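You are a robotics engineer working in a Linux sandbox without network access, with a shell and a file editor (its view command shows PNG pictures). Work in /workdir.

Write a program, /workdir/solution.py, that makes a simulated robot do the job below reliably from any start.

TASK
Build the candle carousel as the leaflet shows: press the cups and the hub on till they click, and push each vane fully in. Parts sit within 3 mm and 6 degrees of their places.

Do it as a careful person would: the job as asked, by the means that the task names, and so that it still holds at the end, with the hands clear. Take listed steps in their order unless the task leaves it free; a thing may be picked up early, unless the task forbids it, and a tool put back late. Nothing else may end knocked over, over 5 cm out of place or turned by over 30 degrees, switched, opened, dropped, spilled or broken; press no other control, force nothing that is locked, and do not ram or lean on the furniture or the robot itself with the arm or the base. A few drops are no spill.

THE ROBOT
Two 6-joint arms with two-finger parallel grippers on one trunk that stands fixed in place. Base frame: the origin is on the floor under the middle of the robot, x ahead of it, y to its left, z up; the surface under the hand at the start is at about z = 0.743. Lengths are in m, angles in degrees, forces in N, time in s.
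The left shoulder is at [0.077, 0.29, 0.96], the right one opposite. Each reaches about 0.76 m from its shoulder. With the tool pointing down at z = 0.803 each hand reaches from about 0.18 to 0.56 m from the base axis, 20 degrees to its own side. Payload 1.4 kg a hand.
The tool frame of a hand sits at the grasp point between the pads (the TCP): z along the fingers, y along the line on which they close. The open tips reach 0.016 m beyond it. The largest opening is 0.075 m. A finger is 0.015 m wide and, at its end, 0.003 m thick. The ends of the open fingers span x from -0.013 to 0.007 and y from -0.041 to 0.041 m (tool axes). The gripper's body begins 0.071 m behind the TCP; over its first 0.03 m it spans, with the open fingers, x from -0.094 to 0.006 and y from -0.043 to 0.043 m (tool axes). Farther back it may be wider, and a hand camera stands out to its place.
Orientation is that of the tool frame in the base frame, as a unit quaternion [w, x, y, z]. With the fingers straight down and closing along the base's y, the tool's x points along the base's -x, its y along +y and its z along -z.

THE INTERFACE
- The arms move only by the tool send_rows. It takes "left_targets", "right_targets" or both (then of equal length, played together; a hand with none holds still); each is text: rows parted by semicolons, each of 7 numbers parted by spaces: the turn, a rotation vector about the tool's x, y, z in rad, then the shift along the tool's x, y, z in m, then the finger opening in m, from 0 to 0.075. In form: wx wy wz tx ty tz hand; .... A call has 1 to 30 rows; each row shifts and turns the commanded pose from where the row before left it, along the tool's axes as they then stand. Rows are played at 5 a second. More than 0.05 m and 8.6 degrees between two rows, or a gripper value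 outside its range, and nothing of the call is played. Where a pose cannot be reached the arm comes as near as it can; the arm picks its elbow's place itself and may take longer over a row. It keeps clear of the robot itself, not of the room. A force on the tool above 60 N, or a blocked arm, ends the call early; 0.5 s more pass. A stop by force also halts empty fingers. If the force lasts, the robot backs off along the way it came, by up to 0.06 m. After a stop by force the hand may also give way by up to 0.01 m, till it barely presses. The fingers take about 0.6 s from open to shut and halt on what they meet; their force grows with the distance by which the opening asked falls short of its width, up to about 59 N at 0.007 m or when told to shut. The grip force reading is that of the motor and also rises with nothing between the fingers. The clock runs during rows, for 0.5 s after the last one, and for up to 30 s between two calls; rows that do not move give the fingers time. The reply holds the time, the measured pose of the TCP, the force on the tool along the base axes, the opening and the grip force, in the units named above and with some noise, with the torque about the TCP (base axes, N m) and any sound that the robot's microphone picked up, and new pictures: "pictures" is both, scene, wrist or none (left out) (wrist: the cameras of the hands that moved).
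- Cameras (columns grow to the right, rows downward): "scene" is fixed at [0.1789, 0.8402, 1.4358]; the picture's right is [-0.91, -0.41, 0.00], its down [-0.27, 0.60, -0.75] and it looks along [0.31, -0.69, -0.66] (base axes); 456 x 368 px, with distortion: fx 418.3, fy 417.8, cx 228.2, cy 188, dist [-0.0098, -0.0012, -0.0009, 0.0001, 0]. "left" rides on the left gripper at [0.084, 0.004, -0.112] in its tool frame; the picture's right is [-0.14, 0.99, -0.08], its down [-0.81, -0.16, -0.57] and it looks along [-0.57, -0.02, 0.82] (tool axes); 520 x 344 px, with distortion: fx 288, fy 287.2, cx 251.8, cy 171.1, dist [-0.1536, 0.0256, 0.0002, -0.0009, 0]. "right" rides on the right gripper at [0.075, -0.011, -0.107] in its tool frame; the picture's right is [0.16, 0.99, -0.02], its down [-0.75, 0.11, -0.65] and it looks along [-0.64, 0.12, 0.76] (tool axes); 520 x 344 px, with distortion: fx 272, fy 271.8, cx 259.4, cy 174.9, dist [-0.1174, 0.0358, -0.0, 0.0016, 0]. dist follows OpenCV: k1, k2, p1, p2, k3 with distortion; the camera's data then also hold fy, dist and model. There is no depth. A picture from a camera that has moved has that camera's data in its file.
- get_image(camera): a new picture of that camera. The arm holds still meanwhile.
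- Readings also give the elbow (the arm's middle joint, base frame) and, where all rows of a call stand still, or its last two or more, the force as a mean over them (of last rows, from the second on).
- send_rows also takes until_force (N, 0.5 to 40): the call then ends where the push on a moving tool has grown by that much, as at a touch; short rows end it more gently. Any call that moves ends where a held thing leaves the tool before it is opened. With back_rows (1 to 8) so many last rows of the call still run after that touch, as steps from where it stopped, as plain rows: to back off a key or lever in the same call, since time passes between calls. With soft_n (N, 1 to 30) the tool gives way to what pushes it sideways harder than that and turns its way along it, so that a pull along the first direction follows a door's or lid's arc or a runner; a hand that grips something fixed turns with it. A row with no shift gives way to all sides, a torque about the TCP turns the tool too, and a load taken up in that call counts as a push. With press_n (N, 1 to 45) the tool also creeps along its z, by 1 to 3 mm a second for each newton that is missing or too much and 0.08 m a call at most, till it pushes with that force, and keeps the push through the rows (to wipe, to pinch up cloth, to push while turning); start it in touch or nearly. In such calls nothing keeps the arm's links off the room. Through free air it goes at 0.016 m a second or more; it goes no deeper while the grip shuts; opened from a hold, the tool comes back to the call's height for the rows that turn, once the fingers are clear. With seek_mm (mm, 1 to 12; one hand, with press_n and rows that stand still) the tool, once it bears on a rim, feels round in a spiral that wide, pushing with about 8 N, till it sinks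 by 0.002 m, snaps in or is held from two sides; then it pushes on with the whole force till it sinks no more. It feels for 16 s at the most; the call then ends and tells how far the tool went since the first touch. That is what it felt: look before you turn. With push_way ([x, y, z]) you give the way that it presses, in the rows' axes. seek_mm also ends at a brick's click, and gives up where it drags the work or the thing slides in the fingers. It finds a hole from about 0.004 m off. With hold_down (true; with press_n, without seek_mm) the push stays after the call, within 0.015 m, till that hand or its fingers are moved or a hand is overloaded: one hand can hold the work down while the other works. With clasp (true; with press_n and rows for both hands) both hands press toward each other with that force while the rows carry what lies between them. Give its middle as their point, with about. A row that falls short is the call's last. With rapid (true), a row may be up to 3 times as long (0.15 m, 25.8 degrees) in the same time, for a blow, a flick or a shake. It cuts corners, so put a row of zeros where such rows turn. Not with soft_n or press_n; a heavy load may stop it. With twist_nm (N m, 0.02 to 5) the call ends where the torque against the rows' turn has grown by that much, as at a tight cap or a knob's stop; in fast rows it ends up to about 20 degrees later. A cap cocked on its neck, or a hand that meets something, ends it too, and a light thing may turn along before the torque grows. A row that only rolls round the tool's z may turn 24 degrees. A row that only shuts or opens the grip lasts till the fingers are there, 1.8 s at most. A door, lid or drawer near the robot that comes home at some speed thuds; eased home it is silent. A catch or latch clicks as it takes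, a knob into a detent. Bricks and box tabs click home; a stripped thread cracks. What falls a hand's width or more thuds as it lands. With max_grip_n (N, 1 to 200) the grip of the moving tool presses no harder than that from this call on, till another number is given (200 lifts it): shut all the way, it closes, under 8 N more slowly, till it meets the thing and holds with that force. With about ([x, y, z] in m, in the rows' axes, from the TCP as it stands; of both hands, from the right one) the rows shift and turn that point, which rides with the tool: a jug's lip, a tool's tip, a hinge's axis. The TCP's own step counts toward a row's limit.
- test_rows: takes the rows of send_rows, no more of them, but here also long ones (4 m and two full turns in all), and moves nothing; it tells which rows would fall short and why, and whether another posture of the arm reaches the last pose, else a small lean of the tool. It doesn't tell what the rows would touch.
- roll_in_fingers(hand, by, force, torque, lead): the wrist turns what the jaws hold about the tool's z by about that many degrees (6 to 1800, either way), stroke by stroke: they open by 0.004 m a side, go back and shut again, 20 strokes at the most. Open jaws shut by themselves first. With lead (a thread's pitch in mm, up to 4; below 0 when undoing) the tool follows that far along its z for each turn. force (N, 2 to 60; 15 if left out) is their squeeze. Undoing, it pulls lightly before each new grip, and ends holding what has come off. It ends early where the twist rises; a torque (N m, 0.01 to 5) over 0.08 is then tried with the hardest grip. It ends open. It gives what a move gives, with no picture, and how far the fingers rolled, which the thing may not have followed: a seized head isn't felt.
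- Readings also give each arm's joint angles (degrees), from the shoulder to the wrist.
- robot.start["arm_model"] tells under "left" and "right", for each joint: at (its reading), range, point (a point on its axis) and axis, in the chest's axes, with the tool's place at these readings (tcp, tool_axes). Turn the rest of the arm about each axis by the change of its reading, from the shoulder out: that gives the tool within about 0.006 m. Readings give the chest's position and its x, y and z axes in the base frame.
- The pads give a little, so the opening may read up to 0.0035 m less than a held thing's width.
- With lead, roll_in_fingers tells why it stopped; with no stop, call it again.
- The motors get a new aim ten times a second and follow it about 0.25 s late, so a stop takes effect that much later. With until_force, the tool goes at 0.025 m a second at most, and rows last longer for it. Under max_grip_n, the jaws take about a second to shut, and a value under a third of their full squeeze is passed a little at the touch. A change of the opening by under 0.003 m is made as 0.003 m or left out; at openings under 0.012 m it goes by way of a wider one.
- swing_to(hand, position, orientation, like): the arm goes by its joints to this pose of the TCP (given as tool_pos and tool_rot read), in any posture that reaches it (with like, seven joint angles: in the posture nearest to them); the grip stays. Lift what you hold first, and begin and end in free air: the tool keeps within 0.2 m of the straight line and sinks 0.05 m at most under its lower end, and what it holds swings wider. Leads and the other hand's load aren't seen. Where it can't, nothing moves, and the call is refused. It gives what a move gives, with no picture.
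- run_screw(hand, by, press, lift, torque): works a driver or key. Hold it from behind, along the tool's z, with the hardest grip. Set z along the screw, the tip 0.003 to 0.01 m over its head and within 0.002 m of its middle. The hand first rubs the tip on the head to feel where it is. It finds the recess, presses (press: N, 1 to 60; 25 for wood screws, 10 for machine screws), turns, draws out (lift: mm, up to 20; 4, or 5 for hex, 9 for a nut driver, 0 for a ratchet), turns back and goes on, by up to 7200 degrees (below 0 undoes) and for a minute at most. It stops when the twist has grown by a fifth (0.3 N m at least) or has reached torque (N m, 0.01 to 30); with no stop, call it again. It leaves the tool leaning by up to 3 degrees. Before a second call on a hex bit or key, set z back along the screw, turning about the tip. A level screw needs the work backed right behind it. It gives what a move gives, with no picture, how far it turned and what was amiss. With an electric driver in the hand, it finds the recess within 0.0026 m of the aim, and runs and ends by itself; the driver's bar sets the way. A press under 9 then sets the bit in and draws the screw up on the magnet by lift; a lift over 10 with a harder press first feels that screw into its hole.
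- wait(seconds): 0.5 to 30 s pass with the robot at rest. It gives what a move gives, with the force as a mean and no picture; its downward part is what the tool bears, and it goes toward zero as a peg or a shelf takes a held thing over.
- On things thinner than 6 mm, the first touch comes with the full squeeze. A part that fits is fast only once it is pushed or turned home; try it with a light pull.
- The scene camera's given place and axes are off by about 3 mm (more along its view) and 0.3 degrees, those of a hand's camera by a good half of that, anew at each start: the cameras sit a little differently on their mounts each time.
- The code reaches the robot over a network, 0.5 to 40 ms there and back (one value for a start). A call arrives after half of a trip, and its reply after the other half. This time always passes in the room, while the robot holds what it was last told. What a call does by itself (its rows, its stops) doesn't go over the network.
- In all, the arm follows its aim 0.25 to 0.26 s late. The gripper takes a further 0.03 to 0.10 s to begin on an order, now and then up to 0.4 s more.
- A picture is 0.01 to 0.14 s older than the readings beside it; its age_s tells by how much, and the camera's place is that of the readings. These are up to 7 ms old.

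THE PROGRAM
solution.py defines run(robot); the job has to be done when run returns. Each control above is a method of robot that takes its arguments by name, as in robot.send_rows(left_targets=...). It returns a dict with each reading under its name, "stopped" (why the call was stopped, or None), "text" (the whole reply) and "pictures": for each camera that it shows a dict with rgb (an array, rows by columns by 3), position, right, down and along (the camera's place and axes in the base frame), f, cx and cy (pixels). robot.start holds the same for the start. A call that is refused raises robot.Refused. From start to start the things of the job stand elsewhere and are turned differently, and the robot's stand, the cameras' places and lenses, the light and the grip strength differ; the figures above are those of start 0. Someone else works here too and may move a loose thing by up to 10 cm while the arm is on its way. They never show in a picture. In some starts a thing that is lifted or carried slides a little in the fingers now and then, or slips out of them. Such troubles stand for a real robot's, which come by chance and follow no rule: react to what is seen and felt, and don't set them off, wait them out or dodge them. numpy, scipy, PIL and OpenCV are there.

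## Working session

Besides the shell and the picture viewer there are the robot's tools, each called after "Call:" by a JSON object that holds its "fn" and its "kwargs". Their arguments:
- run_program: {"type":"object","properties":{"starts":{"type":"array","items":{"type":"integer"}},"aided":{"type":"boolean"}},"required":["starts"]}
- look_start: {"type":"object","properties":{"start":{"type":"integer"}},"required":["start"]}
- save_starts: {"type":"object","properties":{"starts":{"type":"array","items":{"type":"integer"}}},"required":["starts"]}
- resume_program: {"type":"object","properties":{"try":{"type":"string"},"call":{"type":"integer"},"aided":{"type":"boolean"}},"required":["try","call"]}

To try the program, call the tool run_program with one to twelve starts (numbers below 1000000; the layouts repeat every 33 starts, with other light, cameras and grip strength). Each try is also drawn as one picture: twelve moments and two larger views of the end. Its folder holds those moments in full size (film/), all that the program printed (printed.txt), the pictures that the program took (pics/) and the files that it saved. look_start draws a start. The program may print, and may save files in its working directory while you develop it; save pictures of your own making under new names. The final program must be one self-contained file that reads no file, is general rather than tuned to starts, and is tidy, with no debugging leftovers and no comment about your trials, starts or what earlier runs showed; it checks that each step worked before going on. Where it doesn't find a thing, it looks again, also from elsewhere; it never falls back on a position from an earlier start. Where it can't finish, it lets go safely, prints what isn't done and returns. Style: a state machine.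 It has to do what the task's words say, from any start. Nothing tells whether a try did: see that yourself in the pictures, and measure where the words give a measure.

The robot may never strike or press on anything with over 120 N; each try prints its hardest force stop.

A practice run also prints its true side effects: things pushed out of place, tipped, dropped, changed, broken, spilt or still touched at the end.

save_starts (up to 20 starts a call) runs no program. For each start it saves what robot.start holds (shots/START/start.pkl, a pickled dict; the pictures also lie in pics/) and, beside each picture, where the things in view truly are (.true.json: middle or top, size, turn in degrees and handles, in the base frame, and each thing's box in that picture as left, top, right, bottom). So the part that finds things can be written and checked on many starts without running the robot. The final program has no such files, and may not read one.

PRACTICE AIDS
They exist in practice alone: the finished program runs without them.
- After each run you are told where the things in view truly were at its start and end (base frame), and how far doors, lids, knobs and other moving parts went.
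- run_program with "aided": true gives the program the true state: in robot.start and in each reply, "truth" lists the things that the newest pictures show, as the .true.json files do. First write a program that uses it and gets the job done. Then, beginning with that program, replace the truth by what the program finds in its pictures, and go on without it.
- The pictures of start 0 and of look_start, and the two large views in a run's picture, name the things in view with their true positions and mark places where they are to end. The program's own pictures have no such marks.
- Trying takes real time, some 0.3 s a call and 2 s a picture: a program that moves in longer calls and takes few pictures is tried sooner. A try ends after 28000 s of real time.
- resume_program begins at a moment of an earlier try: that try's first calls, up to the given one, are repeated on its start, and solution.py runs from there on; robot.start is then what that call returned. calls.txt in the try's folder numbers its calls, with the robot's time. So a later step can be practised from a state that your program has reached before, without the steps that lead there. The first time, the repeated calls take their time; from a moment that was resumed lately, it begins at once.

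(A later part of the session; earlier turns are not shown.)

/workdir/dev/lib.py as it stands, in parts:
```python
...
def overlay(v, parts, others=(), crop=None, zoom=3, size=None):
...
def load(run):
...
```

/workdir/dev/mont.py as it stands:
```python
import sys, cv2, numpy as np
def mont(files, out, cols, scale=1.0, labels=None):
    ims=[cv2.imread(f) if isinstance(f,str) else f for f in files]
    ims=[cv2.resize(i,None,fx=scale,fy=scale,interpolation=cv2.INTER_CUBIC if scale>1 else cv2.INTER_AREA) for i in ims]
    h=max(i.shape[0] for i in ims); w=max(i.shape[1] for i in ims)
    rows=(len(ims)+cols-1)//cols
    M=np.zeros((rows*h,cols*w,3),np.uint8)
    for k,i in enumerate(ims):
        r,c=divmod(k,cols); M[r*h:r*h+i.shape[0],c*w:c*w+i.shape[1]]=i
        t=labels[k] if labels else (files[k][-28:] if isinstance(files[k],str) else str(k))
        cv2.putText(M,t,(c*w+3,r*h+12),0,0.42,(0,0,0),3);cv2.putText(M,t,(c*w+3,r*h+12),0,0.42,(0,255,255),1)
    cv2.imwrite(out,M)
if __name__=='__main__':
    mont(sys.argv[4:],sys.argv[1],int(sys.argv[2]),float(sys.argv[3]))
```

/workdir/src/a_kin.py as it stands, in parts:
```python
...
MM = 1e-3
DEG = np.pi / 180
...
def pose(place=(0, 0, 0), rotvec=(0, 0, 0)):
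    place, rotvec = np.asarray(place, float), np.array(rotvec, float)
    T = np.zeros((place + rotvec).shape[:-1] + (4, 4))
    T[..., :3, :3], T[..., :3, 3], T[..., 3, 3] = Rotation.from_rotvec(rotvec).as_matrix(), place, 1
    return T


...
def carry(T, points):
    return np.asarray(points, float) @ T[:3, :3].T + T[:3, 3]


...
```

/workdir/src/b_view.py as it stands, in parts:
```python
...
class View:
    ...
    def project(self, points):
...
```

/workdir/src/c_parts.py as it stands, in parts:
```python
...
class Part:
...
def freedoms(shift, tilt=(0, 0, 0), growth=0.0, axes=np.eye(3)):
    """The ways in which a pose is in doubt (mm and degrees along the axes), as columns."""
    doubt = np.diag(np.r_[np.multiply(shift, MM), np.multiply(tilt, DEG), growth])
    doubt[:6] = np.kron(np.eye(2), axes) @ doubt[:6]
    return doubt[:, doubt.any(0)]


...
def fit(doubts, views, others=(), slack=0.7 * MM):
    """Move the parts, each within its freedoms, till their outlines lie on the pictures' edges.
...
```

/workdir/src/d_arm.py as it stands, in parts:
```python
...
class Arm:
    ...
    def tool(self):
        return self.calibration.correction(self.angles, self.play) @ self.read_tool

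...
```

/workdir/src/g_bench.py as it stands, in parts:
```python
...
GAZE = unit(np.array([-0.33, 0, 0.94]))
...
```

Call:
{"fn": "run_program", "kwargs": {"starts": [0,1,2,3,9], "aided": true}}

```text
start 0: the program ran to its end; ended at 352 s after 334 calls; force stops 0; side effects: candle cup is still touched; picture: runs/032_start0/film.png
truly, at the start (base frame, m): carousel foot middle [0.483, 0.079, 0.778], turned -70.0 degrees; carousel spindle middle [0.631, -0.128, 0.84], turned -159.0 degrees; little fir middle [0.321, 0.012, 0.772], turned 152.0 degrees; little fir middle [0.368, -0.139, 0.772], turned -95.0 degrees; little fir middle [0.44, -0.233, 0.772], turned -125.0 degrees; red candle middle [0.299, 0.369, 0.775], turned 165.0 degrees; red candle middle [0.667, 0.072, 0.775], turned 104.0 degrees; red candle middle [0.298, 0.474, 0.775], turned -37.0 degrees; red candle middle [0.322, -0.092, 0.775], turned 118.0 degrees; fan vane middle [0.433, 0.466, 0.758], turned -91.0 degrees; fan vane middle [0.499, 0.465, 0.758], turned -91.0 degrees; fan vane middle [0.565, 0.464, 0.758], turned -91.0 degrees; fan vane middle [0.43, 0.332, 0.758], turned -91.0 degrees; fan vane middle [0.497, 0.331, 0.758], turned -91.0 degrees; fan vane middle [0.563, 0.33, 0.758], turned -91.0 degrees; candle cup middle [0.3, 0.134, 0.756], turned 66.0 degrees
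truly, at the end (base frame, m): carousel foot middle [0.392, -0.393, 1.019], turned -130.0 degrees; carousel spindle middle [0.631, -0.128, 0.84], turned -159.0 degrees; little fir middle [0.321, 0.012, 0.772], turned 152.0 degrees; little fir middle [0.368, -0.139, 0.772], turned -95.0 degrees; little fir middle [0.44, -0.233, 0.772], turned -125.0 degrees; red candle middle [0.299, 0.369, 0.775], turned 165.0 degrees; red candle middle [0.667, 0.072, 0.775], turned 104.0 degrees; red candle middle [0.298, 0.474, 0.775], turned -37.0 degrees; red candle middle [0.322, -0.092, 0.775], turned 118.0 degrees; fan vane middle [0.433, 0.466, 0.758], turned -91.0 degrees; fan vane middle [0.499, 0.465, 0.758], turned -91.0 degrees; fan vane middle [0.565, 0.464, 0.758], turned -91.0 degrees; fan vane middle [0.43, 0.332, 0.758], turned -91.0 degrees; fan vane middle [0.497, 0.331, 0.758], turned -91.0 degrees; fan vane middle [0.563, 0.33, 0.758], turned -91.0 degrees; candle cup middle [0.507, 0.147, 0.758], turned -113.0 degrees

start 1: the program ran to its end; ended at 320 s after 302 calls; force stops 0; side effects: none; picture: runs/032_start1/film.png
truly, at the start (base frame, m): carousel foot middle [0.564, 0.049, 0.779], turned -103.0 degrees; carousel spindle middle [0.617, -0.272, 0.845], turned 107.0 degrees; little fir middle [0.466, -0.252, 0.773], turned 120.0 degrees; little fir middle [0.379, 0.331, 0.773], turned -119.0 degrees; little fir middle [0.352, -0.117, 0.773], turned -17.0 degrees; red candle middle [0.345, 0.141, 0.776], turned -171.0 degrees; red candle middle [0.314, 0.33, 0.776], turned 81.0 degrees; red candle middle [0.375, -0.174, 0.776], turned -74.0 degrees; red candle middle [0.439, -0.363, 0.776], turned -116.0 degrees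; fan vane middle [0.49, 0.389, 0.758], turned -87.0 degrees; fan vane middle [0.557, 0.393, 0.758], turned -87.0 degrees; fan vane middle [0.625, 0.396, 0.758], turned -87.0 degrees; fan vane middle [0.496, 0.266, 0.758], turned -87.0 degrees; fan vane middle [0.563, 0.269, 0.758], turned -87.0 degrees; fan vane middle [0.631, 0.272, 0.758], turned -87.0 degrees; candle cup middle [0.37, -0.072, 0.756], turned -109.0 degrees
truly, at the end (base frame, m): carousel foot middle [0.456, 0.05, 0.779], turned -108.0 degrees; carousel spindle middle [0.617, -0.272, 0.845], turned 107.0 degrees; little fir middle [0.466, -0.252, 0.773], turned 120.0 degrees; little fir middle [0.379, 0.331, 0.773], turned -119.0 degrees; little fir middle [0.352, -0.117, 0.773], turned -17.0 degrees; red candle middle [0.345, 0.141, 0.776], turned -171.0 degrees; red candle middle [0.314, 0.33, 0.776], turned 81.0 degrees; red candle middle [0.375, -0.174, 0.776], turned -74.0 degrees; red candle middle [0.439, -0.363, 0.776], turned -116.0 degrees; fan vane middle [0.49, 0.389, 0.758], turned -87.0 degrees; fan vane middle [0.557, 0.393, 0.758], turned -87.0 degrees; fan vane middle [0.625, 0.396, 0.758], turned -87.0 degrees; fan vane middle [0.496, 0.266, 0.758], turned -87.0 degrees; fan vane middle [0.563, 0.269, 0.758], turned -87.0 degrees; fan vane middle [0.631, 0.272, 0.758], turned -87.0 degrees; candle cup middle [0.537, 0.091, 0.78], turned -80.0 degrees

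start 2: the program ran to its end; ended at 369 s after 336 calls; force stops 0; side effects: none; picture: runs/032_start2/film.png
truly, at the start (base frame, m): carousel foot middle [0.541, -0.006, 0.77], turned -59.0 degrees; carousel spindle middle [0.702, -0.21, 0.834], turned -30.0 degrees; little fir middle [0.348, -0.013, 0.764], turned -100.0 degrees; little fir middle [0.335, 0.467, 0.764], turned -26.0 degrees; little fir middle [0.407, -0.216, 0.764], turned 100.0 degrees; red candle middle [0.503, -0.345, 0.767], turned -61.0 degrees; red candle middle [0.307, 0.418, 0.767], turned -96.0 degrees; red candle middle [0.495, -0.181, 0.767], turned 128.0 degrees; red candle middle [0.324, -0.057, 0.767], turned -178.0 degrees; fan vane middle [0.456, 0.336, 0.75], turned -74.0 degrees; fan vane middle [0.518, 0.353, 0.75], turned -74.0 degrees; fan vane middle [0.58, 0.371, 0.75], turned -74.0 degrees; fan vane middle [0.489, 0.218, 0.75], turned -74.0 degrees; fan vane middle [0.551, 0.236, 0.75], turned -74.0 degrees; fan vane middle [0.613, 0.253, 0.75], turned -74.0 degrees; candle cup middle [0.584, -0.278, 0.747], turned 54.0 degrees
truly, at the end (base frame, m): carousel foot middle [0.475, 0.045, 0.77], turned -62.0 degrees; carousel spindle middle [0.702, -0.21, 0.834], turned -30.0 degrees; little fir middle [0.348, -0.013, 0.764], turned -100.0 degrees; little fir middle [0.335, 0.467, 0.764], turned -26.0 degrees; little fir middle [0.407, -0.216, 0.764], turned 100.0 degrees; red candle middle [0.503, -0.345, 0.767], turned -61.0 degrees; red candle middle [0.307, 0.418, 0.767], turned -96.0 degrees; red candle middle [0.495, -0.181, 0.767], turned 128.0 degrees; red candle middle [0.324, -0.057, 0.767], turned -178.0 degrees; fan vane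 middle [0.456, 0.336, 0.75], turned -74.0 degrees; fan vane middle [0.518, 0.353, 0.75], turned -74.0 degrees; fan vane middle [0.58, 0.371, 0.75], turned -74.0 degrees; fan vane middle [0.489, 0.218, 0.75], turned -74.0 degrees; fan vane middle [0.551, 0.236, 0.75], turned -74.0 degrees; fan vane middle [0.613, 0.253, 0.75], turned -74.0 degrees; candle cup middle [0.49, 0.119, 0.767], turned 130.0 degrees

start 3: the program ran to its end; ended at 421 s after 398 calls; force stops 0; side effects: none; picture: runs/032_start3/film.png
truly, at the start (base frame, m): carousel foot middle [0.467, -0.024, 0.785], turned -101.0 degrees; carousel spindle middle [0.48, -0.278, 0.854], turned -10.0 degrees; little fir middle [0.305, -0.05, 0.779], turned 60.0 degrees; little fir middle [0.424, 0.41, 0.779], turned 21.0 degrees; little fir middle [0.628, -0.111, 0.779], turned 84.0 degrees; red candle middle [0.365, 0.368, 0.782], turned -97.0 degrees; red candle middle [0.284, -0.151, 0.782], turned 40.0 degrees; red candle middle [0.343, -0.364, 0.782], turned -18.0 degrees; red candle middle [0.273, 0.055, 0.782], turned -17.0 degrees; fan vane middle [0.475, 0.307, 0.762], turned -90.0 degrees; fan vane middle [0.54, 0.306, 0.762], turned -90.0 degrees; fan vane middle [0.606, 0.306, 0.762], turned -90.0 degrees; fan vane middle [0.474, 0.173, 0.762], turned -90.0 degrees; fan vane middle [0.539, 0.173, 0.762], turned -90.0 degrees; fan vane middle [0.605, 0.172, 0.762], turned -90.0 degrees; candle cup middle [0.338, -0.427, 0.761], turned 179.0 degrees
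truly, at the end (base frame, m): carousel foot middle [0.453, -0.012, 0.785], turned -99.0 degrees; carousel spindle middle [0.48, -0.278, 0.854], turned -10.0 degrees; little fir middle [0.305, -0.05, 0.779], turned 60.0 degrees; little fir middle [0.628, -0.111, 0.779], turned 84.0 degrees; red candle middle [0.284, -0.151, 0.782], turned 40.0 degrees; red candle middle [0.343, -0.364, 0.782], turned -18.0 degrees; red candle middle [0.273, 0.055, 0.782], turned -17.0 degrees; fan vane middle [0.539, 0.173, 0.762], turned -90.0 degrees; fan vane middle [0.605, 0.172, 0.762], turned -90.0 degrees; candle cup middle [0.49, -0.088, 0.781], turned -113.0 degrees; candle cup middle [0.391, -0.061, 0.782], turned -144.0 degrees; candle cup middle [0.558, 0.087, 0.761], turned -142.0 degrees; candle cup middle [0.401, 0.067, 0.785], turned -149.0 degrees; fan hub middle [0.333, 0.161, 0.773], turned 75.0 degrees; ribbed rest middle [0.54, 0.24, 0.753], turned -90.0 degrees; soap middle [0.427, -0.649, 0.769], turned 31.0 degrees

start 9: the program ran to its end; ended at 184 s after 155 calls; force stops 0; side effects: none; picture: runs/032_start9/film.png
truly, at the start (base frame, m): carousel foot middle [0.432, -0.005, 0.779], turned -84.0 degrees; carousel spindle middle [0.53, -0.249, 0.842], turned 175.0 degrees; little fir middle [0.287, -0.253, 0.774], turned 8.0 degrees; little fir middle [0.362, 0.246, 0.774], turned 151.0 degrees; little fir middle [0.218, -0.363, 0.774], turned -58.0 degrees; red candle middle [0.257, 0.315, 0.777], turned 89.0 degrees; red candle middle [0.246, -0.06, 0.777], turned 171.0 degrees; red candle middle [0.49, -0.365, 0.777], turned 16.0 degrees; red candle middle [0.41, -0.45, 0.777], turned -53.0 degrees; fan vane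 middle [0.446, 0.296, 0.761], turned -90.0 degrees; fan vane middle [0.509, 0.295, 0.761], turned -90.0 degrees; fan vane middle [0.572, 0.295, 0.761], turned -90.0 degrees; fan vane middle [0.445, 0.174, 0.761], turned -90.0 degrees; fan vane middle [0.508, 0.174, 0.761], turned -90.0 degrees; fan vane middle [0.571, 0.173, 0.761], turned -90.0 degrees; candle cup middle [0.408, -0.261, 0.758], turned -119.0 degrees
truly, at the end (base frame, m): carousel foot middle [0.375, -0.01, 0.779], turned -94.0 degrees; carousel spindle middle [0.53, -0.249, 0.842], turned 175.0 degrees; little fir middle [0.287, -0.253, 0.774], turned 8.0 degrees; little fir middle [0.362, 0.246, 0.774], turned 151.0 degrees; little fir middle [0.218, -0.363, 0.774], turned -58.0 degrees; red candle middle [0.257, 0.315, 0.777], turned 89.0 degrees; red candle middle [0.246, -0.06, 0.777], turned 171.0 degrees; red candle middle [0.49, -0.365, 0.777], turned 16.0 degrees; red candle middle [0.41, -0.45, 0.777], turned -53.0 degrees; fan vane middle [0.446, 0.296, 0.761], turned -90.0 degrees; fan vane middle [0.509, 0.295, 0.761], turned -90.0 degrees; fan vane middle [0.572, 0.295, 0.761], turned -90.0 degrees; fan vane middle [0.445, 0.174, 0.761], turned -90.0 degrees; fan vane middle [0.571, 0.173, 0.761], turned -90.0 degrees; candle cup middle [0.431, -0.075, 0.78], turned -94.0 degrees; candle cup middle [0.29, -0.172, 0.758], turned 105.0 degrees
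```

```bash
cd /workdir; for s in 0 1 2 3 9; do echo "== $s"; grep -A1 -E "METHOD|!!" runs/032_start$s/dev.txt | grep -v "^--" | grep -v snap | cut -c1-90 ; grep width runs/032_start$s/dev.txt | cut -c1-15 | tr '\n' ' '; done
```

```text
== 0
METHOD ()
mount cup left 11.6 20.0 0.0 0.0 offset (0, 0, 0)
    f 15 (0) [-1.1  1.3 -1.3] F [ 0.5 -0.8 12.2]  | cup [300 134 743 769] t0 y66.0 | foot 
METHOD ('loosen',)
mount cup left 11.6 20.0 0.0 0.0 offset (0, 0, 0)
METHOD ('wiggle',)
mount cup right 11.7 20.0 0.0 0.0 offset (0, 0, 0)
    f 15 (0) [-1.8 -1.8 -1.5] F [ 0.2  0.2 11.7]  | cup [457 168 753 796] t59 y77.0 | foot
METHOD ('poke',)
mount cup right 11.6 20.0 0.0 0.0 offset (0, 0, 0)
    f 18 (0) [-0.9 -3.  -2.9] F [-0.3 -1.1 14.8]  | cup [457 168 753 796] t59 y77.0 | foot
  width 0.005 [   width 0.0216    width 0.022 [   width 0.0216    width 0.022 [ == 1
METHOD ('loosen',)
mount cup left 10.6 20.0 0.0 0.0 offset (0, 0, 0)
METHOD ('wiggle',)
mount cup right 10.5 25.0 0.0 0.0 offset (0, 0, 0)
    f 15 (0) [-2.  -3.6 -2.2] F [-2.1 -1.4 12.5]  | cup [537  91 765 794] t1 y-80.0 | foot
METHOD ('poke',)
mount cup right 10.7 20.0 0.0 0.0 offset (0, 0, 0)
METHOD ()
mount cup right 10.1 35.0 0.0 0.0 offset (0, 0, 0)
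  width 0.0056    width 0.0229    width 0.034 [   width 0.0337  == 2
METHOD ('wiggle',)
mount cup right 10.6 35.0 0.0 0.0 offset (0, 0, 0)
    f 30 (1) [ -7.5  -5.6 -18.2] F [ 1.2  0.3 25.4]  | cup [ 441 -302  734  761] t0 y102.0
METHOD ('poke',)
mount cup right 10.6 35.0 0.0 0.0 offset (0, 0, 0)
METHOD ()
mount cup right 11.2 20.0 0.0 0.0 offset (0, 0, 0)
    f 39 (0) [ -7.5  -6.9 -17.6] F [ 0.3  0.  32.7]  | cup [490 119 745 789] t59 y130.0 | 
METHOD ('loosen',)
mount cup right 11.2 20.0 0.0 0.0 offset (0, 0, 0)
   !! 359.4 {'stopped in row 8 (right hand)': 'the held thing left the tool; the commanded
stopped in row 8 (right hand): the held thing left the tool; the commanded pose is now the
  width 0.0053    width 0.0217    width 0.0225    width 0.0225    width 0.0217  == 3
METHOD ('poke',)
mount cup right 9.3 35.0 0.0 0.0 offset (0, 0, 0)
   !! 130.0 {'stopped in row 3 (right hand)': 'the arm was blocked (hand on something outs
stopped in row 3 (right hand): the arm was blocked (hand on something outside); the comman
METHOD ()
mount cup right 9.9 20.0 0.0 0.0 offset (0, 0, 0)
METHOD ('loosen',)
mount cup right 9.9 20.0 0.0 0.0 offset (0, 0, 0)
METHOD ('wiggle',)
mount cup right 9.8 20.0 0.0 0.0 offset (0, 0, 0)
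  width 0.0056    width 0.0238    width 0.0353    width 0.0352    width 0.0352  == 9
METHOD ('loosen',)
mount cup right 11.4 20.0 0.0 0.0 offset (0, 0, 0)
METHOD ('wiggle',)
mount cup right 11.4 20.0 0.0 0.0 offset (0, 0, 0)
   !! 141.2 {'right hand out of reach, approached as far as the arm can': "row 4 (row 4: t
right hand out of reach, approached as far as the arm can
METHOD ('poke',)
mount cup right 11.4 20.0 0.0 0.0 offset (0, 0, 0)
   !! 158.9 {'right hand out of reach, approached as far as the arm can': "row 5 (row 5: t
right hand out of reach, approached as far as the arm can
METHOD ()
mount cup right 11.4 20.0 0.0 0.0 offset (0, 0, 0)
   !! 176.6 {'right hand out of reach, approached as far as the arm can': "row 5 (row 5: t
right hand out of reach, approached as far as the arm can
  width 0.005 [   width 0.0213  
```

```bash
cd /workdir && for s in 1 3; do echo "== $s"; sed 's/| foot.*//' runs/032_start$s/dev.txt | tail -n +8 | grep -vE "f (12|18|24|27|33|36) " | cut -c1-110; done
```

```text
== 1
METHOD ('loosen',)
mount cup left 10.6 20.0 0.0 0.0 offset (0, 0, 0)
pick cup 5 [0.71] [367.46 -68.72 740.52]
  at [0.72] [367.39 -68.74 741.13] err [ 0.04  0.32 -0.44]
  width 0.0229 [ 9.8  -0.15 31.89]
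  inhand 8 [0.77] [ 8.7   0.77 31.39] [ 0.02 -2.   -0.08]
  hover 10 [0.72 0.53] [ 0.86 -0.23 15.34] tilt [-0.1   0.03]
  hover 12 [0.7  0.53] [ 0.22  0.51 11.56] tilt [ 0.04 -0.49]
    over [ 0.5  1.1 10.3] F [-4.9  1.6  1.3]  | cup [537  91 769 799] t2 y-81.0 
    down to 5 [ 0.3 -0.2  8.7] F [ 0.9 -0.2  1.8]  | cup [537  91 767 797] t2 y-81.0 
    f 5 (0) [0.2 1.2 7.8] F [-1.4  0.1  3.5]  | cup [537  91 767 797] t2 y-81.0 
    f 9 (0) [-0.8  1.1  6. ] F [ 1.1 -0.2  7.4]  | cup [537  91 766 796] t2 y-81.0 
    loose [0.4 0.5 7. ] F [1.  0.4 1.1]  | cup [537  91 768 798] t2 y-81.0 
    f 15 (0) [-5.1  3.2  0.5] F [ 0.7 -0.5 14.3]  | cup [533  93 758 800] t18 y-82.0 
    f 21 (0) [-6.3  4.1 -0.8] F [-1.9  0.9 19. ]  | cup [533  93 758 800] t18 y-82.0 
    f 30 (1) [-10.7   6.1  -9.3] F [-0.5 -0.2 28.3]  | cup [533  93 757 799] t18 y-82.0 
    f 39 (0) [-12.5   6.5 -12. ] F [-3.6  1.  35.9]  | cup [533  93 757 799] t18 y-81.0 
    f 42 (0) [-12.8   6.4 -12.4] F [-0.6  0.4 38.8]  | cup [533  93 757 799] t18 y-81.0 
    relax [-2.9  1.5  2.8] F [ 1.8 -0.4  1.1]  | cup [536  92 763 795] t5 y-80.0 
    free [0.65 0.58] 14 [ 0.2 -0.5  5.2] F [ 2.9 -1.1 -0.1]  | cup [537  91 765 794] t1 y-80.0 
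METHOD ('wiggle',)
mount cup right 10.5 25.0 0.0 0.0 offset (0, 0, 0)
pick cup 16 [0.67] [ 388.77 -434.73  741.36]
  at [0.7] [ 387.25 -434.35  742.93] err [ 0.98 -0.1  -1.7 ]
  width 0.034 [11.87 -0.53 30.05]
  inhand 19 [0.79] [ 8.44 -0.58 30.57] [-0.74 -2.36  0.07]
  hover 21 [0.72 0.72] [-1.08  2.48 13.44] tilt [0.79 1.22]
  hover 23 [0.7  0.72] [ 0.47 -0.52 10.96] tilt [ 0.25 -0.54]
    over [-0.7  0.3  9.2] F [2.9 2.1 0.9]  | cup [537  91 765 794] t1 y-80.0 
    down to 5 [-0.2  0.2  9.2] F [-2.4 -3.3  1.1]  | cup [537  91 765 794] t1 y-80.0 
    f 5 (1) [-0.1 -0.7  6.3] F [2.4 3.7 6.3]  | cup [537  91 765 794] t1 y-80.0 
    f 9 (0) [-0.8 -1.5  5. ] F [1.2 1.  8.1]  | cup [537  91 765 794] t1 y-80.0 
   !! 191.3 {'heard': 'snap'}
    f 15 (0) [-2.  -3.6 -2.2] F [-2.1 -1.4 12.5]  | cup [537  91 765 794] t1 y-80.0 
    relax [ 0.5 -0.9  1.1] F [ 0.1  0.2 -0.1]  | cup [537  91 765 794] t1 y-80.0 
    free [0.68 0.73] 25 [ 1.3  0.5 -0.4] F [ 2.1  2.8 -0.1]  | cup [537  91 765 794] t1 y-80.0 
METHOD ('poke',)
mount cup right 10.7 20.0 0.0 0.0 offset (0, 0, 0)
pick cup 27 [0.71] [ 510.71 -186.93  739.9 ]
  at [0.75] [ 509.2  -187.29  741.53] err [ 0.9  -0.05 -1.11]
  width 0.0337 [10.89 -0.01 31.06]
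  inhand 30 [0.73] [10.19 -0.38 30.31] [-0.19 -2.1  -0.11]
  hover 32 [0.65 0.64] [ 0.39  3.06 12.33] tilt [ 0.31 -0.09]
  hover 34 [0.7  0.64] [ 2.37  2.35 12.86] tilt [0.49 0.36]
    over [-0.2  0.1 10.7] F [ 0.4 -1.9 -0.3]  | cup [537  91 765 794] t1 y-80.0 
    down to 5 [0.4 0.5 8.4] F [0.2 0.2 1.7]  | cup [537  91 765 794] t1 y-80.0 
    f 5 (0) [ 0.  -0.1  7.7] F [-0.5 -0.4  3.1]  | cup [537  91 765 794] t1 y-80.0 
    f 9 (0) [-0.4 -0.7  6.4] F [0.7 0.9 6.9]  | cup [537  91 765 794] t1 y-80.0 
    free [0.4 0.3 7.5] F [ 0.3  0.6 -0.8]  | cup [537  91 765 794] t1 y-80.0 
    f 15 (0) [-15.4 -15.9 -13. ] F [-1.6 -1.5 11.1]  | cup [537  91 765 794] t1 y-80.0 
    f 21 (0) [-15.7 -16.3 -13.6] F [-0.9 -1.2 17.2]  | cup [537  91 765 794] t1 y-80.0 
    f 30 (0) [-16.  -17.1 -14.1] F [-2.1 -1.6 25.6]  | cup [537  91 765 794] t1 y-80.0 
    f 39 (0) [-20.1 -20.3 -19.9] F [-1.  -0.9 32.6]  | cup [537  91 765 794] t1 y-80.0 
    f 42 (0) [-19.8 -20.9 -20.2] F [-1.9 -1.4 35.6]  | cup [537  91 765 794] t1 y-80.0 
    relax [-15.  -16.3 -12.6] F [1.4 1.1 0.6]  | cup [537  91 765 794] t1 y-80.0 
    free [0.21 0.63] 36 [-4.6 -0.4 10.1] F [-0.   0.2 -0.9]  | cup [537  91 765 794] t1 y-80.0 
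METHOD ()
mount cup right 10.1 35.0 0.0 0.0 offset (0, 0, 0)
pick cup 38 [0.39] [ 602.95 -108.83  739.24]
refind 40 [(np.float64(0.614248841827013), array([ 0.65, -0.04,  0.74]))]
mount cup right -994.0 20.0 0.0 0.0 offset (0, 0, 0)
== 3
METHOD ('poke',)
mount cup right 9.3 35.0 0.0 0.0 offset (0, 0, 0)
pick cup 5 [0.6] [ 393.31 -393.13  746.55]
  at [0.59] [ 388.85 -392.21  750.7 ] err [ 4.58 -1.22 -3.82]
  width 0.0238 [21.68  0.12 25.24]
  inhand 8 [0.74] [16.72 -0.06 28.5 ] [-1.56  0.57  1.31]
  hover 10 [0.56 0.62] [ 1.55 -0.76 15.68] tilt [0.69 0.48]
  hover 12 [0.5  0.63] [ 1.65  1.15 12.9 ] tilt [-0.34 -0.56]
    over [ 1.6  0.3 13.3] F [3.9 2.6 0.8]  | cup [ 338 -427  746  775] t0 y179.0 
    down to 9 [ 2.7  2.1 12.9] F [-0.2 -0.   2.5]  | cup [ 338 -427  746  775] t0 y179.0 
    f 5 (0) [ 2.4  0.9 12.2] F [3.5 2.8 5.5]  | cup [ 338 -427  746  775] t0 y179.0 
    f 9 (0) [ 1.4  0.1 11.3] F [2.2 1.1 8.6]  | cup [ 338 -427  746  775] t0 y179.0 
    free [ 3.1  3.  13.4] F [ 3.8  2.4 -0.6]  | cup [ 338 -427  746  775] t0 y179.0 
    f 15 (0) [-7.  -1.2  2. ] F [ 0.8  0.8 15.9]  | cup [ 338 -427  746  775] t0 y179.0 
    f 21 (0) [-8.5 -3.6  0.3] F [-1.  -0.1 20.8]  | cup [ 338 -427  746  775] t0 y179.0 
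    f 30 (1) [-11.   -6.7  -9. ] F [ 0.3 -0.2 30.4]  | cup [ 338 -427  746  775] t0 y179.0 
   !! 130.0 {'stopped in row 3 (right hand)': 'the arm was blocked (hand on something outside); the commanded 
stopped in row 3 (right hand): the arm was blocked (hand on something outside); the commanded pose is now the 
METHOD ()
mount cup right 9.9 20.0 0.0 0.0 offset (0, 0, 0)
pick cup 14 [0.56] [ 298.44 -261.34  744.75]
  at [0.6] [ 296.06 -262.01  748.19] err [ 2.84 -0.11 -3.21]
  width 0.0353 [12.42  0.54 29.71]
  inhand 17 [0.73] [12.44 -0.72 26.08] [-0.17 -2.51 -0.12]
  hover 19 [0.67 0.65] [-1.74  4.38  9.96] tilt [0.66 0.46]
  hover 21 [0.7  0.63] [-1.36  0.24 10.37] tilt [0.09 0.28]
    over [-0.9 -0.1 10.8] F [ 3.8  4.3 -0.1]  | cup [ 338 -427  746  775] t0 y179.0 
    down to 3 [-0.1  0.5  7.9] F [-1.2 -1.2  1.6]  | cup [ 338 -427  746  775] t0 y179.0 
    f 5 (0) [-0.9  0.1  6.7] F [1.4 0.9 4.5]  | cup [ 338 -427  746  775] t0 y179.0 
    f 9 (0) [-0.4 -0.8  5.9] F [-0.8 -0.5  7.3]  | cup [ 338 -427  746  775] t0 y179.0 
    f 15 (1) [-0.4 -1.6  2.6] F [-0.  -0.7 13.3]  | cup [ 338 -427  746  775] t0 y179.0 
    f 21 (0) [-0.1 -1.4  0.3] F [-1.  -1.3 18.5]  | cup [ 338 -427  746  775] t0 y179.0 
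    f 30 (2) [-2.1 -4.6 -8.1] F [ 1.2  0.5 27.6]  | cup [ 338 -427  746  775] t0 y179.0 
    f 39 (0) [ -2.6  -6.9 -13.7] F [-0.8 -1.1 34.2]  | cup [ 338 -427  746  775] t0 y179.0 
    f 42 (0) [ -2.8  -7.5 -14.9] F [ 1.6  0.8 36.7]  | cup [ 338 -427  746  775] t0 y179.0 
    relax [ 3.3  2.5 -2.9] F [-2.  -1.8  0.2]  | cup [ 338 -427  746  775] t0 y179.0 
    free [0.42 0.67] 23 [2.  2.4 4.6] F [ 1.1  0.8 -0.4]  | cup [ 338 -427  746  775] t0 y179.0 
METHOD ('loosen',)
mount cup right 9.9 20.0 0.0 0.0 offset (0, 0, 0)
pick cup 25 [0.6] [ 264.55 -501.35  744.71]
  at [0.63] [ 263.28 -500.72  747.16] err [ 1.51 -0.17 -2.41]
  width 0.0352 [11.26 -1.07 30.59]
  inhand 28 [0.73] [14.77 -0.89 26.05] [-0.73 -3.    0.33]
  hover 30 [0.6  0.72] [ 1.12  1.82 13.77] tilt [ 0.81 -0.13]
  hover 32 [0.61 0.76] [ 0.79 -1.74 11.29] tilt [ 0.04 -0.01]
    over [-0.   0.3 11.7] F [-1.2 -1.   0.6]  | cup [ 338 -427  746  775] t0 y179.0 
    down to 3 [ 0.4 -0.2  7.3] F [-0.2 -0.4  1.9]  | cup [ 338 -427  746  775] t0 y179.0 
    f 5 (0) [-0.1 -0.8  6.8] F [-1.2 -1.   3.1]  | cup [ 338 -427  746  775] t0 y179.0 
    f 9 (0) [ 0.6 -1.5  5.4] F [1.7 1.3 6.2]  | cup [ 338 -427  746  775] t0 y179.0 
    loose [ 2.1 -0.4  5.9] F [-0.1  0.6  0.8]  | cup [388 -59 757 807] t60 y-152.0 
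    f 15 (0) [-20.2 -15.8 -14.2] F [-1.7 -1.5 10.8]  | cup [ 338 -427  746  775] t0 y179.0 
    f 21 (0) [-20.4 -16.2 -14.7] F [-2.  -2.4 15.6]  | cup [ 338 -427  746  775] t0 y179.0 
    f 30 (0) [-21.  -16.5 -14.9] F [-2.1 -2.8 25.2]  | cup [ 338 -427  746  775] t0 y179.0 
    f 39 (0) [-25.  -20.2 -19.9] F [-1.  -2.8 32.3]  | cup [ 338 -427  746  775] t0 y179.0 
    f 42 (0) [-25.2 -20.4 -20. ] F [-1.5 -2.4 35.9]  | cup [ 338 -427  746  775] t0 y179.0 
    relax [-20.  -16.2 -14.4] F [-0.5  0.8  0.1]  | cup [ 338 -427  746  775] t0 y179.0 
    free [0.19 0.75] 34 [-4.  -4.4  2.7] F [ 0.2 -0.1 -1. ]  | cup [390 -59 758 805] t59 y-144.0 
METHOD ('wiggle',)
mount cup right 9.8 20.0 0.0 0.0 offset (0, 0, 0)
pick cup 36 [0.6] [ 337.95 -430.69  745.89]
  at [0.63] [ 337.31 -430.79  747.61] err [ 0.65  0.16 -2.31]
  width 0.0352 [10.19 -0.39 31.04]
  inhand 39 [0.76] [ 9.83 -0.96 27.63] [ 0.42 -2.36 -0.15]
  hover 41 [0.66 0.68] [ 1.31  4.04 11.91] tilt [0.98 0.01]
  hover 43 [0.59 0.7 ] [-1.21 -0.66 10.21] tilt [-3.12 -0.83]
    over [ 0.5 -0.3 11.2] F [-4.9 -2.2 -0.6]  | cup [510 -87 774 807] t4 y-138.0 
    down to 5 [0.9 0.5 9.9] F [4.2 1.5 3.8]  | cup [511 -87 773 806] t5 y-138.0 
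    f 5 (0) [ 0.4 -0.1  9.8] F [2.3 1.2 4.5]  | cup [511 -87 773 806] t5 y-138.0 
    f 9 (0) [-0.   0.   9.4] F [-0.4 -0.5  8. ]  | cup [511 -87 773 806] t5 y-138.0 
    f 15 (0) [-0.5 -0.7  9.1] F [-0.1  0.  13.5]  | cup [511 -87 773 806] t5 y-138.0 
    f 21 (0) [-0.8 -1.3  8.4] F [ 0.5 -0.2 19.6]  | cup [511 -87 773 806] t5 y-138.0 
    f 30 (1) [-4.4 -3.4  2.8] F [ 0.8  0.  27.6]  | cup [511 -87 773 806] t4 y-138.0 
    f 39 (0) [-5.4 -4.9  0.3] F [-2.8 -0.5 35.6]  | cup [511 -87 773 805] t4 y-138.0 
    f 42 (0) [-5.7 -5.1 -0.1] F [-2.2 -1.4 39.2]  | cup [511 -87 773 805] t4 y-138.0 
    relax [-2.4 -4.   8.5] F [1.7 1.6 1. ]  | cup [507 -90 772 804] t3 y-138.0 
    free [0.25 0.67] 45 [-1.5  2.2 10.4] F [-0.9  0.1 -1.2]  | cup [490 -88 751 812] t61 y-113.0 
```

```bash
cd /workdir/dev && cat > q.py <<'E'
from lib import *
ims=[]
for run,idx in (('032_start3',(8,17,20,22,28,31,39,42)),('032_start1',(8,11,19,22,25,26,30,33))):
    V,D=load(run)
    for i in idx:
        v=V[i]; c=v.project(carry(v.tool,(0.006,0,0.018))) if v.width<0.04 and i%11 in (8,6,8,3) or i in (8,17,19,28,39,30) else v.project(v.eye+v.tool[:3,:3]@GAZE*0.2)
        im=cv2.getRectSubPix(v.rgb,(110,110),tuple(c)); ims.append(cv2.resize(im[::-1,::-1,::-1],None,fx=3.5,fy=3.5,interpolation=cv2.INTER_CUBIC))
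mont(ims,'/workdir/tmp/a.png',4,1,None)
E
python q.py
```

```text
(no output)
```

View /workdir/tmp/a.png

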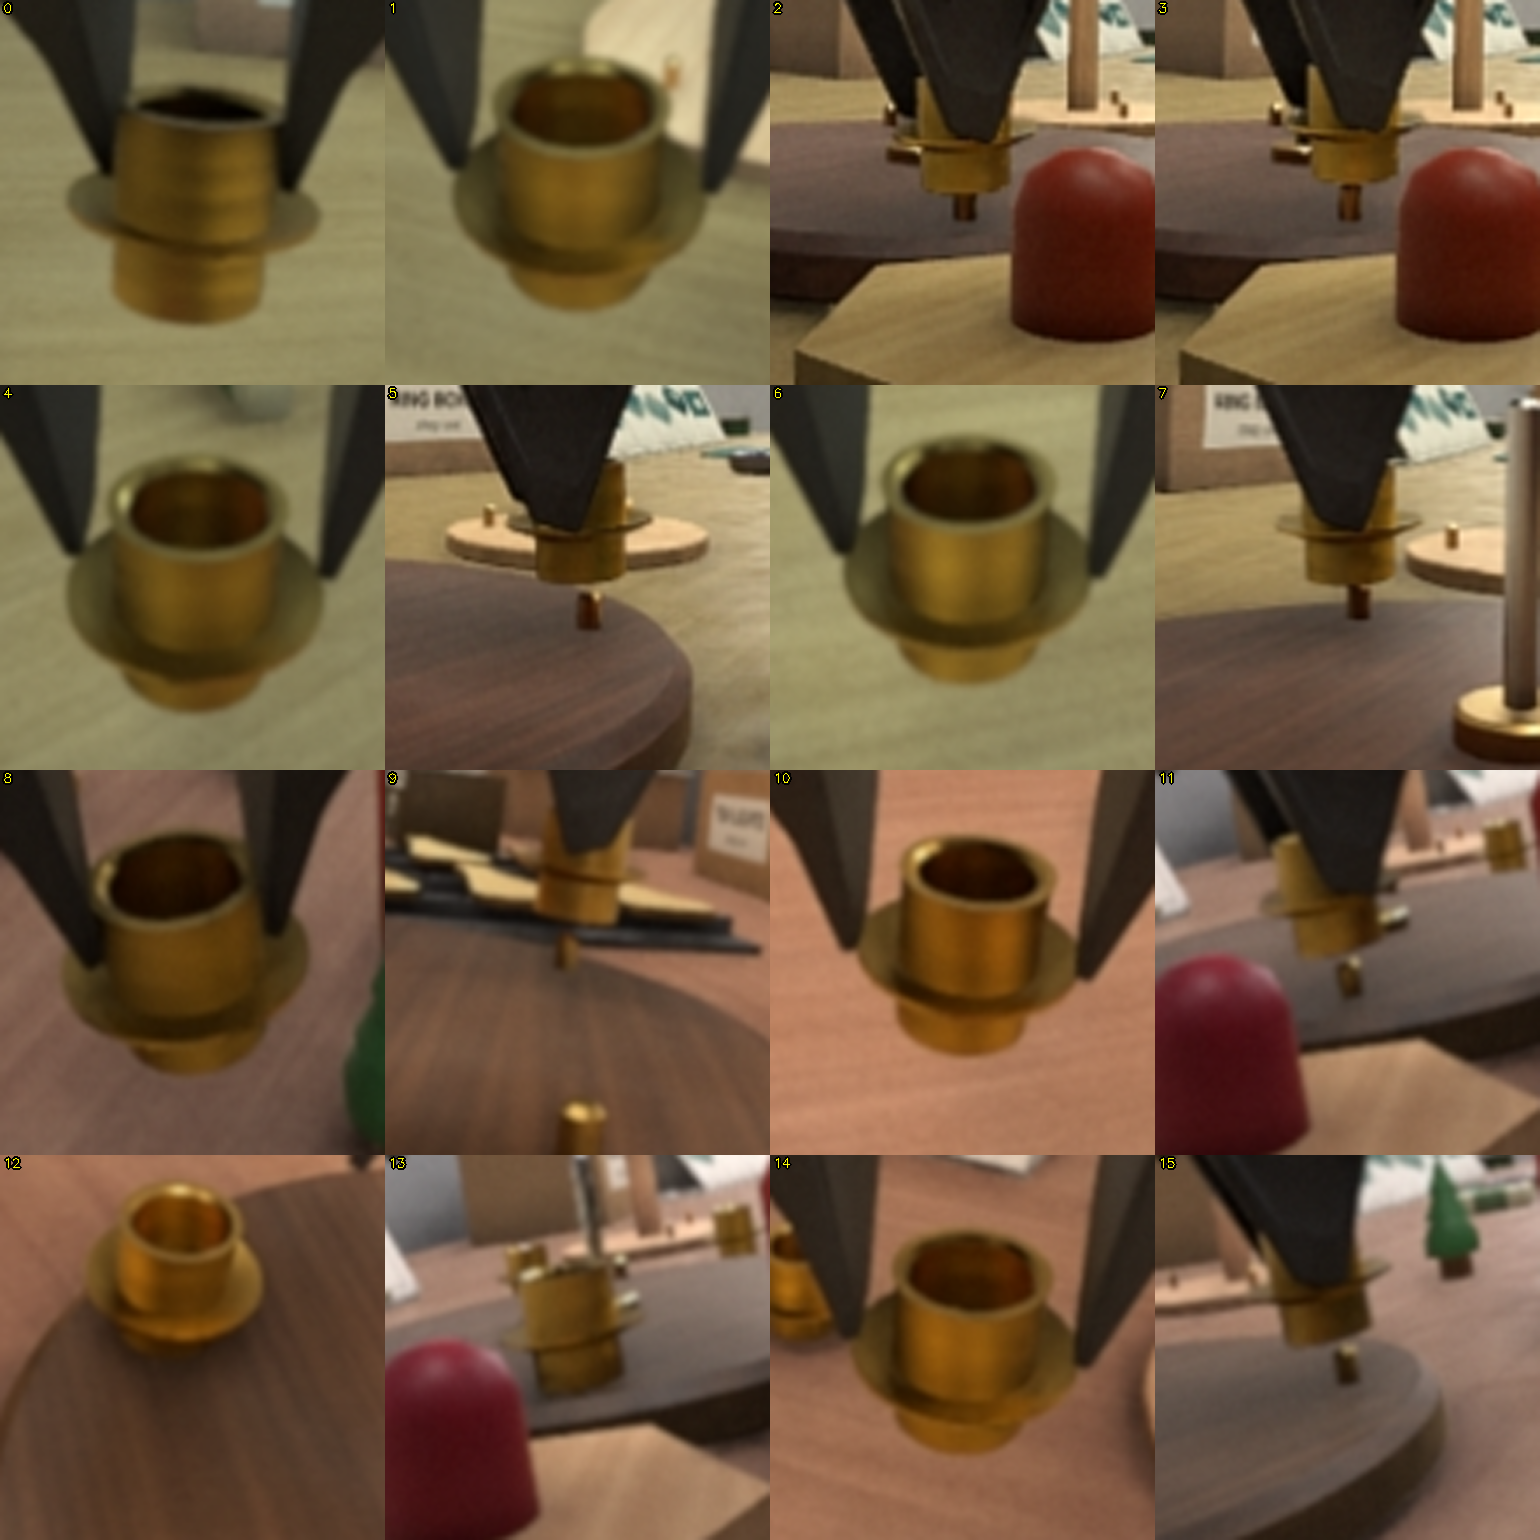

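```bash
cd /workdir/dev && cat shape.py e12.py; cat > q.py <<'E'
from lib import *
ims=[]
for run,idx in (('032_start3',((17,),(19,20),(41,42))),('032_start1',((8,),(21,22),(25,26))),('032_start0',((8,),(10,11)))):
    V,D=load(run); k=D['parts'][0][2]
    for ii in idx:
        v=V[ii[0]]; p=Part('cup',pose(carry(v.tool,(0.011,0,0.029+0.05*(ii[0]==25)))),k); vs=[V[i] for i in ii]
        s=fit({p:freedoms((3,3,3),(1,1,1))},vs,slack=1.5*MM*(len(ii)>1)); print(run,ii,s,p.pose[:2,2]/DEG)
        for v in vs: ims.append(overlay(v,[p],crop=8,zoom=8,size=(400,400)))
mont(ims,'/workdir/tmp/a.png',5,1,None)
E
python q.py
```

```text
from lib import *
import lib
def T_(*profile, at=(0,0,0), n=48): return np.concatenate([ring(np.arange(n)*2*np.pi/n,r,h) for r,h in profile])+at
MODELS=dict(
 cup=(dict(r0=10.9,r1=11.6,rt=12,H=28,rb=9.3,hb=27.3,rd=18,hd=14.5,hl=12), lambda r0,r1,rt,H,rb,hb,rd,hd,hl:[Piece(T_((r0,0),(r1,H-1.5))),Piece(T_((r1,hl),(rd,hd-.5),(rd,hd)),None,0.5),Piece(T_((rd,hd)),facing=EZ),Piece(T_((rt,H)),lightness,facing=EZ),Piece(T_((rb,hb)),darkness,facing=EZ)]),
 candle=(dict(r0=8.5,r=9,h1=58,rt=4,H=68), lambda r0,r,h1,rt,H:[Piece(T_((r0,0),(r,1),(r,h1),(rt,H)),redness)]),
 fir=(dict(r0=9,h0=12,r1=14.5,h1=21,r2=9,h2=31,r3=12,r4=6,h3=44,r5=8.2,r6=1.2,H=62), lambda r0,h0,r1,h1,r2,h2,r3,r4,h3,r5,r6,H:[Piece(T_((r0,0),(r0,h0)),None,0.5),Piece(T_((r1,h0),(r1,h1),(r2,h2)),greenness),Piece(T_((r3,h2),(r4,h3)),greenness),Piece(T_((r5,h3),(r6,H)),greenness)]),
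 foot=(dict(h0=14,r1=108,H=18,rw=11,hw=23,rn=3,hn=74,R=90,rs=2.8,hs=7), lambda h0,r1,H,rw,hw,rn,hn,R,rs,hs:[Piece(T_((112,0),(112,h0),(r1,H),n=96),darkness),Piece(T_((rw,H),(rw,hw)),yellowness,2.),Piece(T_((rn,hw),(rn,hn-1),(rn-1,hn)))]+[Piece(T_((rs,0),(rs,hs-1),(rs-.7,hs),at=s),yellowness,2.) for s in ring(np.arange(4)*90*DEG,R,H)]),
 spindle=(dict(R=62,h=8,r=9,hs=190,rp=4,H=205,RP=42,rg=2.2,hg=9), lambda R,h,r,hs,rp,H,RP,rg,hg:[Piece(T_((R,0),(R,h),n=80),None,.5),Piece(T_((R,h),n=80),facing=EZ),Piece(T_((r,h),(r,hs))),Piece(T_((rp,hs),(rp,H-1),(rp-1,H)))]+[Piece(T_((rg,0),(rg,hg-1),(rg-.7,hg),at=s),yellowness,2.) for s in ring(np.arange(3)*120*DEG,RP,h)]),
 hub=(dict(a=36,H=28,rk=11,h1=44,r2=8,h2=51,h3=54,zs=14,w=8,t=2,sl=35), lambda a,H,rk,h1,r2,h2,h3,zs,w,t,sl:[Piece(slab(HEXAGON*a/36,0,H),None,.5),Piece(slab(HEXAGON*a/36,H),facing=EZ),Piece(T_((rk,H),(rk,h1),(r2,h2),(3,h3)),redness)]+[Piece(carry(s,slab([(0,-w),(0,w)],-t,t)),darkness,2.,s[:3,0]) for s in [turn(EZ,b)@pose((a,0,zs),EX*sl*DEG) for b in np.arange(6)*60*DEG]]),
)
kind=sys.argv[1]; P,make=MODELS[kind]; names=list(P); x=np.array(list(P.values()),float); x0=x.copy(); sets=[]
for s in (1,2,3):
    V,D=load(f'021_start{s}'); parts=[Part(a,b,truth(s)[0]['size'][0]/.224) for a,b,c in D['parts']]
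    sets+=[(parts[i],[V[j] for j in ids],parts) for i,ids in D['sets'] if parts[i].kind==kind]
for it in range(5):
    base=make(*x); alts=[make(*(x+0.2*np.eye(len(x))[i])) for i in range(len(x))]; N=np.eye(len(x))*0.3; g=0.3*(x0-x); sc=[]
    for part,views,parts in sets:
        SHAPES[kind]=base; sc+=fit({part:freedoms((2,2,2) if it==0 else (.5,.5,.5),(0,0,1))},views,parts); rows=[];res=[];W=[]
        for j,v in enumerate(views):
            SHAPES[kind]=base; pts,px,nr,num=outline_of(part,v,parts)
            if not len(pts): continue
            pr=edge_profiles(part,v,px,nr,num,4); st=np.arange(-8,9)/2; pk=pr*(pr>=ndimage.maximum_filter1d(pr,3,axis=1)); b=(pk**2*np.exp(-.5*(st/1.8)**2))[:,1:-1].argmax(1)+1; r=np.arange(len(b))
            e=st[b]+np.clip(.25*(pr[r,b+1]-pr[r,b-1])/np.maximum(2*pr[r,b]-pr[r,b+1]-pr[r,b-1],1e-6),-.25,.25); J=np.zeros((len(b),len(x)+3+3*len(views)))
            for n in set(num):
                m=num==n; c0=part.point(base[n].corners); d=length(pts[m][:,None]-c0[None]); a=d.argmin(1); ab=c0[None]-c0[a][:,None]; ap=(pts[m]-c0[a])[:,None]
                t=np.clip((ab*ap).sum(2)/((ab*ab).sum(2)+1e-15),0,1); o=length(ap-t[...,None]*ab).argmin(1); t=t[np.arange(len(o)),o][:,None]
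                for i,alt in enumerate(alts): c=part.point(alt[n].corners); J[m,i]=((v.project(c[a]*(1-t)+c[o]*t)-px[m])*nr[m]).sum(1)/0.2
            pull=((v.project(pts[:,None]+np.eye(3)*1e-5)-px[:,None])*nr[:,None]).sum(2)/1e-2
            J[:,len(x):len(x)+3]=pull*10; J[:,len(x)+3+3*j:len(x)+6+3*j]=pull*0.7; rows.append(J); res.append(e); W.append(np.clip(2.5*pk[r,b]-.3,0,1)*np.array([p.weight for p in base])[num])
        J,e,w=map(np.concatenate,(rows,res,W)); Q=J[:,len(x):]; u=w
        for _ in range(4): z=np.linalg.solve(Q.T*u@Q+np.eye(Q.shape[1]),Q.T*u@e); u=w/(1+((e-Q@z)/1.2)**2)
        A=J[:,:len(x)]; K=A.T*u@Q@np.linalg.inv(Q.T*u@Q+np.eye(Q.shape[1])); N+=A.T*u@A-K@(Q.T*u@A); g+=A.T*u@e-K@(Q.T*u@e)
    x=x+np.linalg.solve(N,g)
print(kind,' '.join('%s=%.1f'%t for t in zip(names,x)),np.array(sc))
SHAPES[kind]=make(*x); ims=[]
for part,views,parts in sets[::2 if kind=='cup' else 1][:int(sys.argv[2])]:
    for v in views:
        p=copy.copy(part); fit({p:freedoms((1,1,0),axes=v.camera[:3,:3])},[v],[],0); ims.append(overlay(v,[p],crop=8,zoom=2 if kind in('foot','spindle') else 5,size=(330,330)))
if ims: mont(ims,f'../tmp/{kind}.png',5,1)
def run(robot):
    B = setup(robot); sets = []
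    try:
        for kind in ('cup', 'cup', 'candle', 'fir', 'hub', 'spindle', 'foot', 'vane'):
            done = [s[0] for s in sets]
            part = min((p for p in B.all(kind) if B.parts.index(p) not in done), key=lambda p: abs(p.place[0] - 0.47)); A = B.arms[int(part.place[1] < 0)]; ids = []
            targets = [part.middle()]
            if kind == 'spindle': targets = [part.point((0, 0, .015)), part.point((0, 0, .17))]
            if kind == 'foot': targets = [part.point((0, 0, .03)), part.point((0, 0, .02)) - 0.08 * ring(A.bearing(part.place))]
            for t in targets:
                eyes = []
                for slope in (70, 45, 20, 5, 30):
                    T = B.viewpoint(A, t[None], eyes[-1:], 0.15, slope * DEG); B.move(A, T); v = A.look(); ids.append(v.number); eyes.append(v.eye)
            sets.append((B.parts.index(part), ids)); B.rest(A)
    except Setback as e: say(e)
    finally: save(B.arms, parts=[(p.kind, p.pose, p.scale) for p in B.parts], sets=sets)
032_start3 (17,) [np.float64(0.729227719605066)] [-2.44 -0.45]
032_start3 (19, 20) [np.float64(0.6844445920163758)] [0.53 0.4 ]
032_start3 (41, 42) [np.float64(0.6460333650119676)] [0.88 0.05]
032_start1 (8,) [np.float64(0.7751742542343336)] [-1.07  1.21]
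032_start1 (21, 22) [np.float64(0.643223520648833)] [0.13 0.51]
032_start1 (25, 26) [np.float64(0.6810086699778325)] [-0.92 -0.59]
032_start0 (8,) [np.float64(0.7505035646335763)] [-1.13  1.54]
032_start0 (10, 11) [np.float64(0.627937449162331)] [-0.61 -0.36]
```

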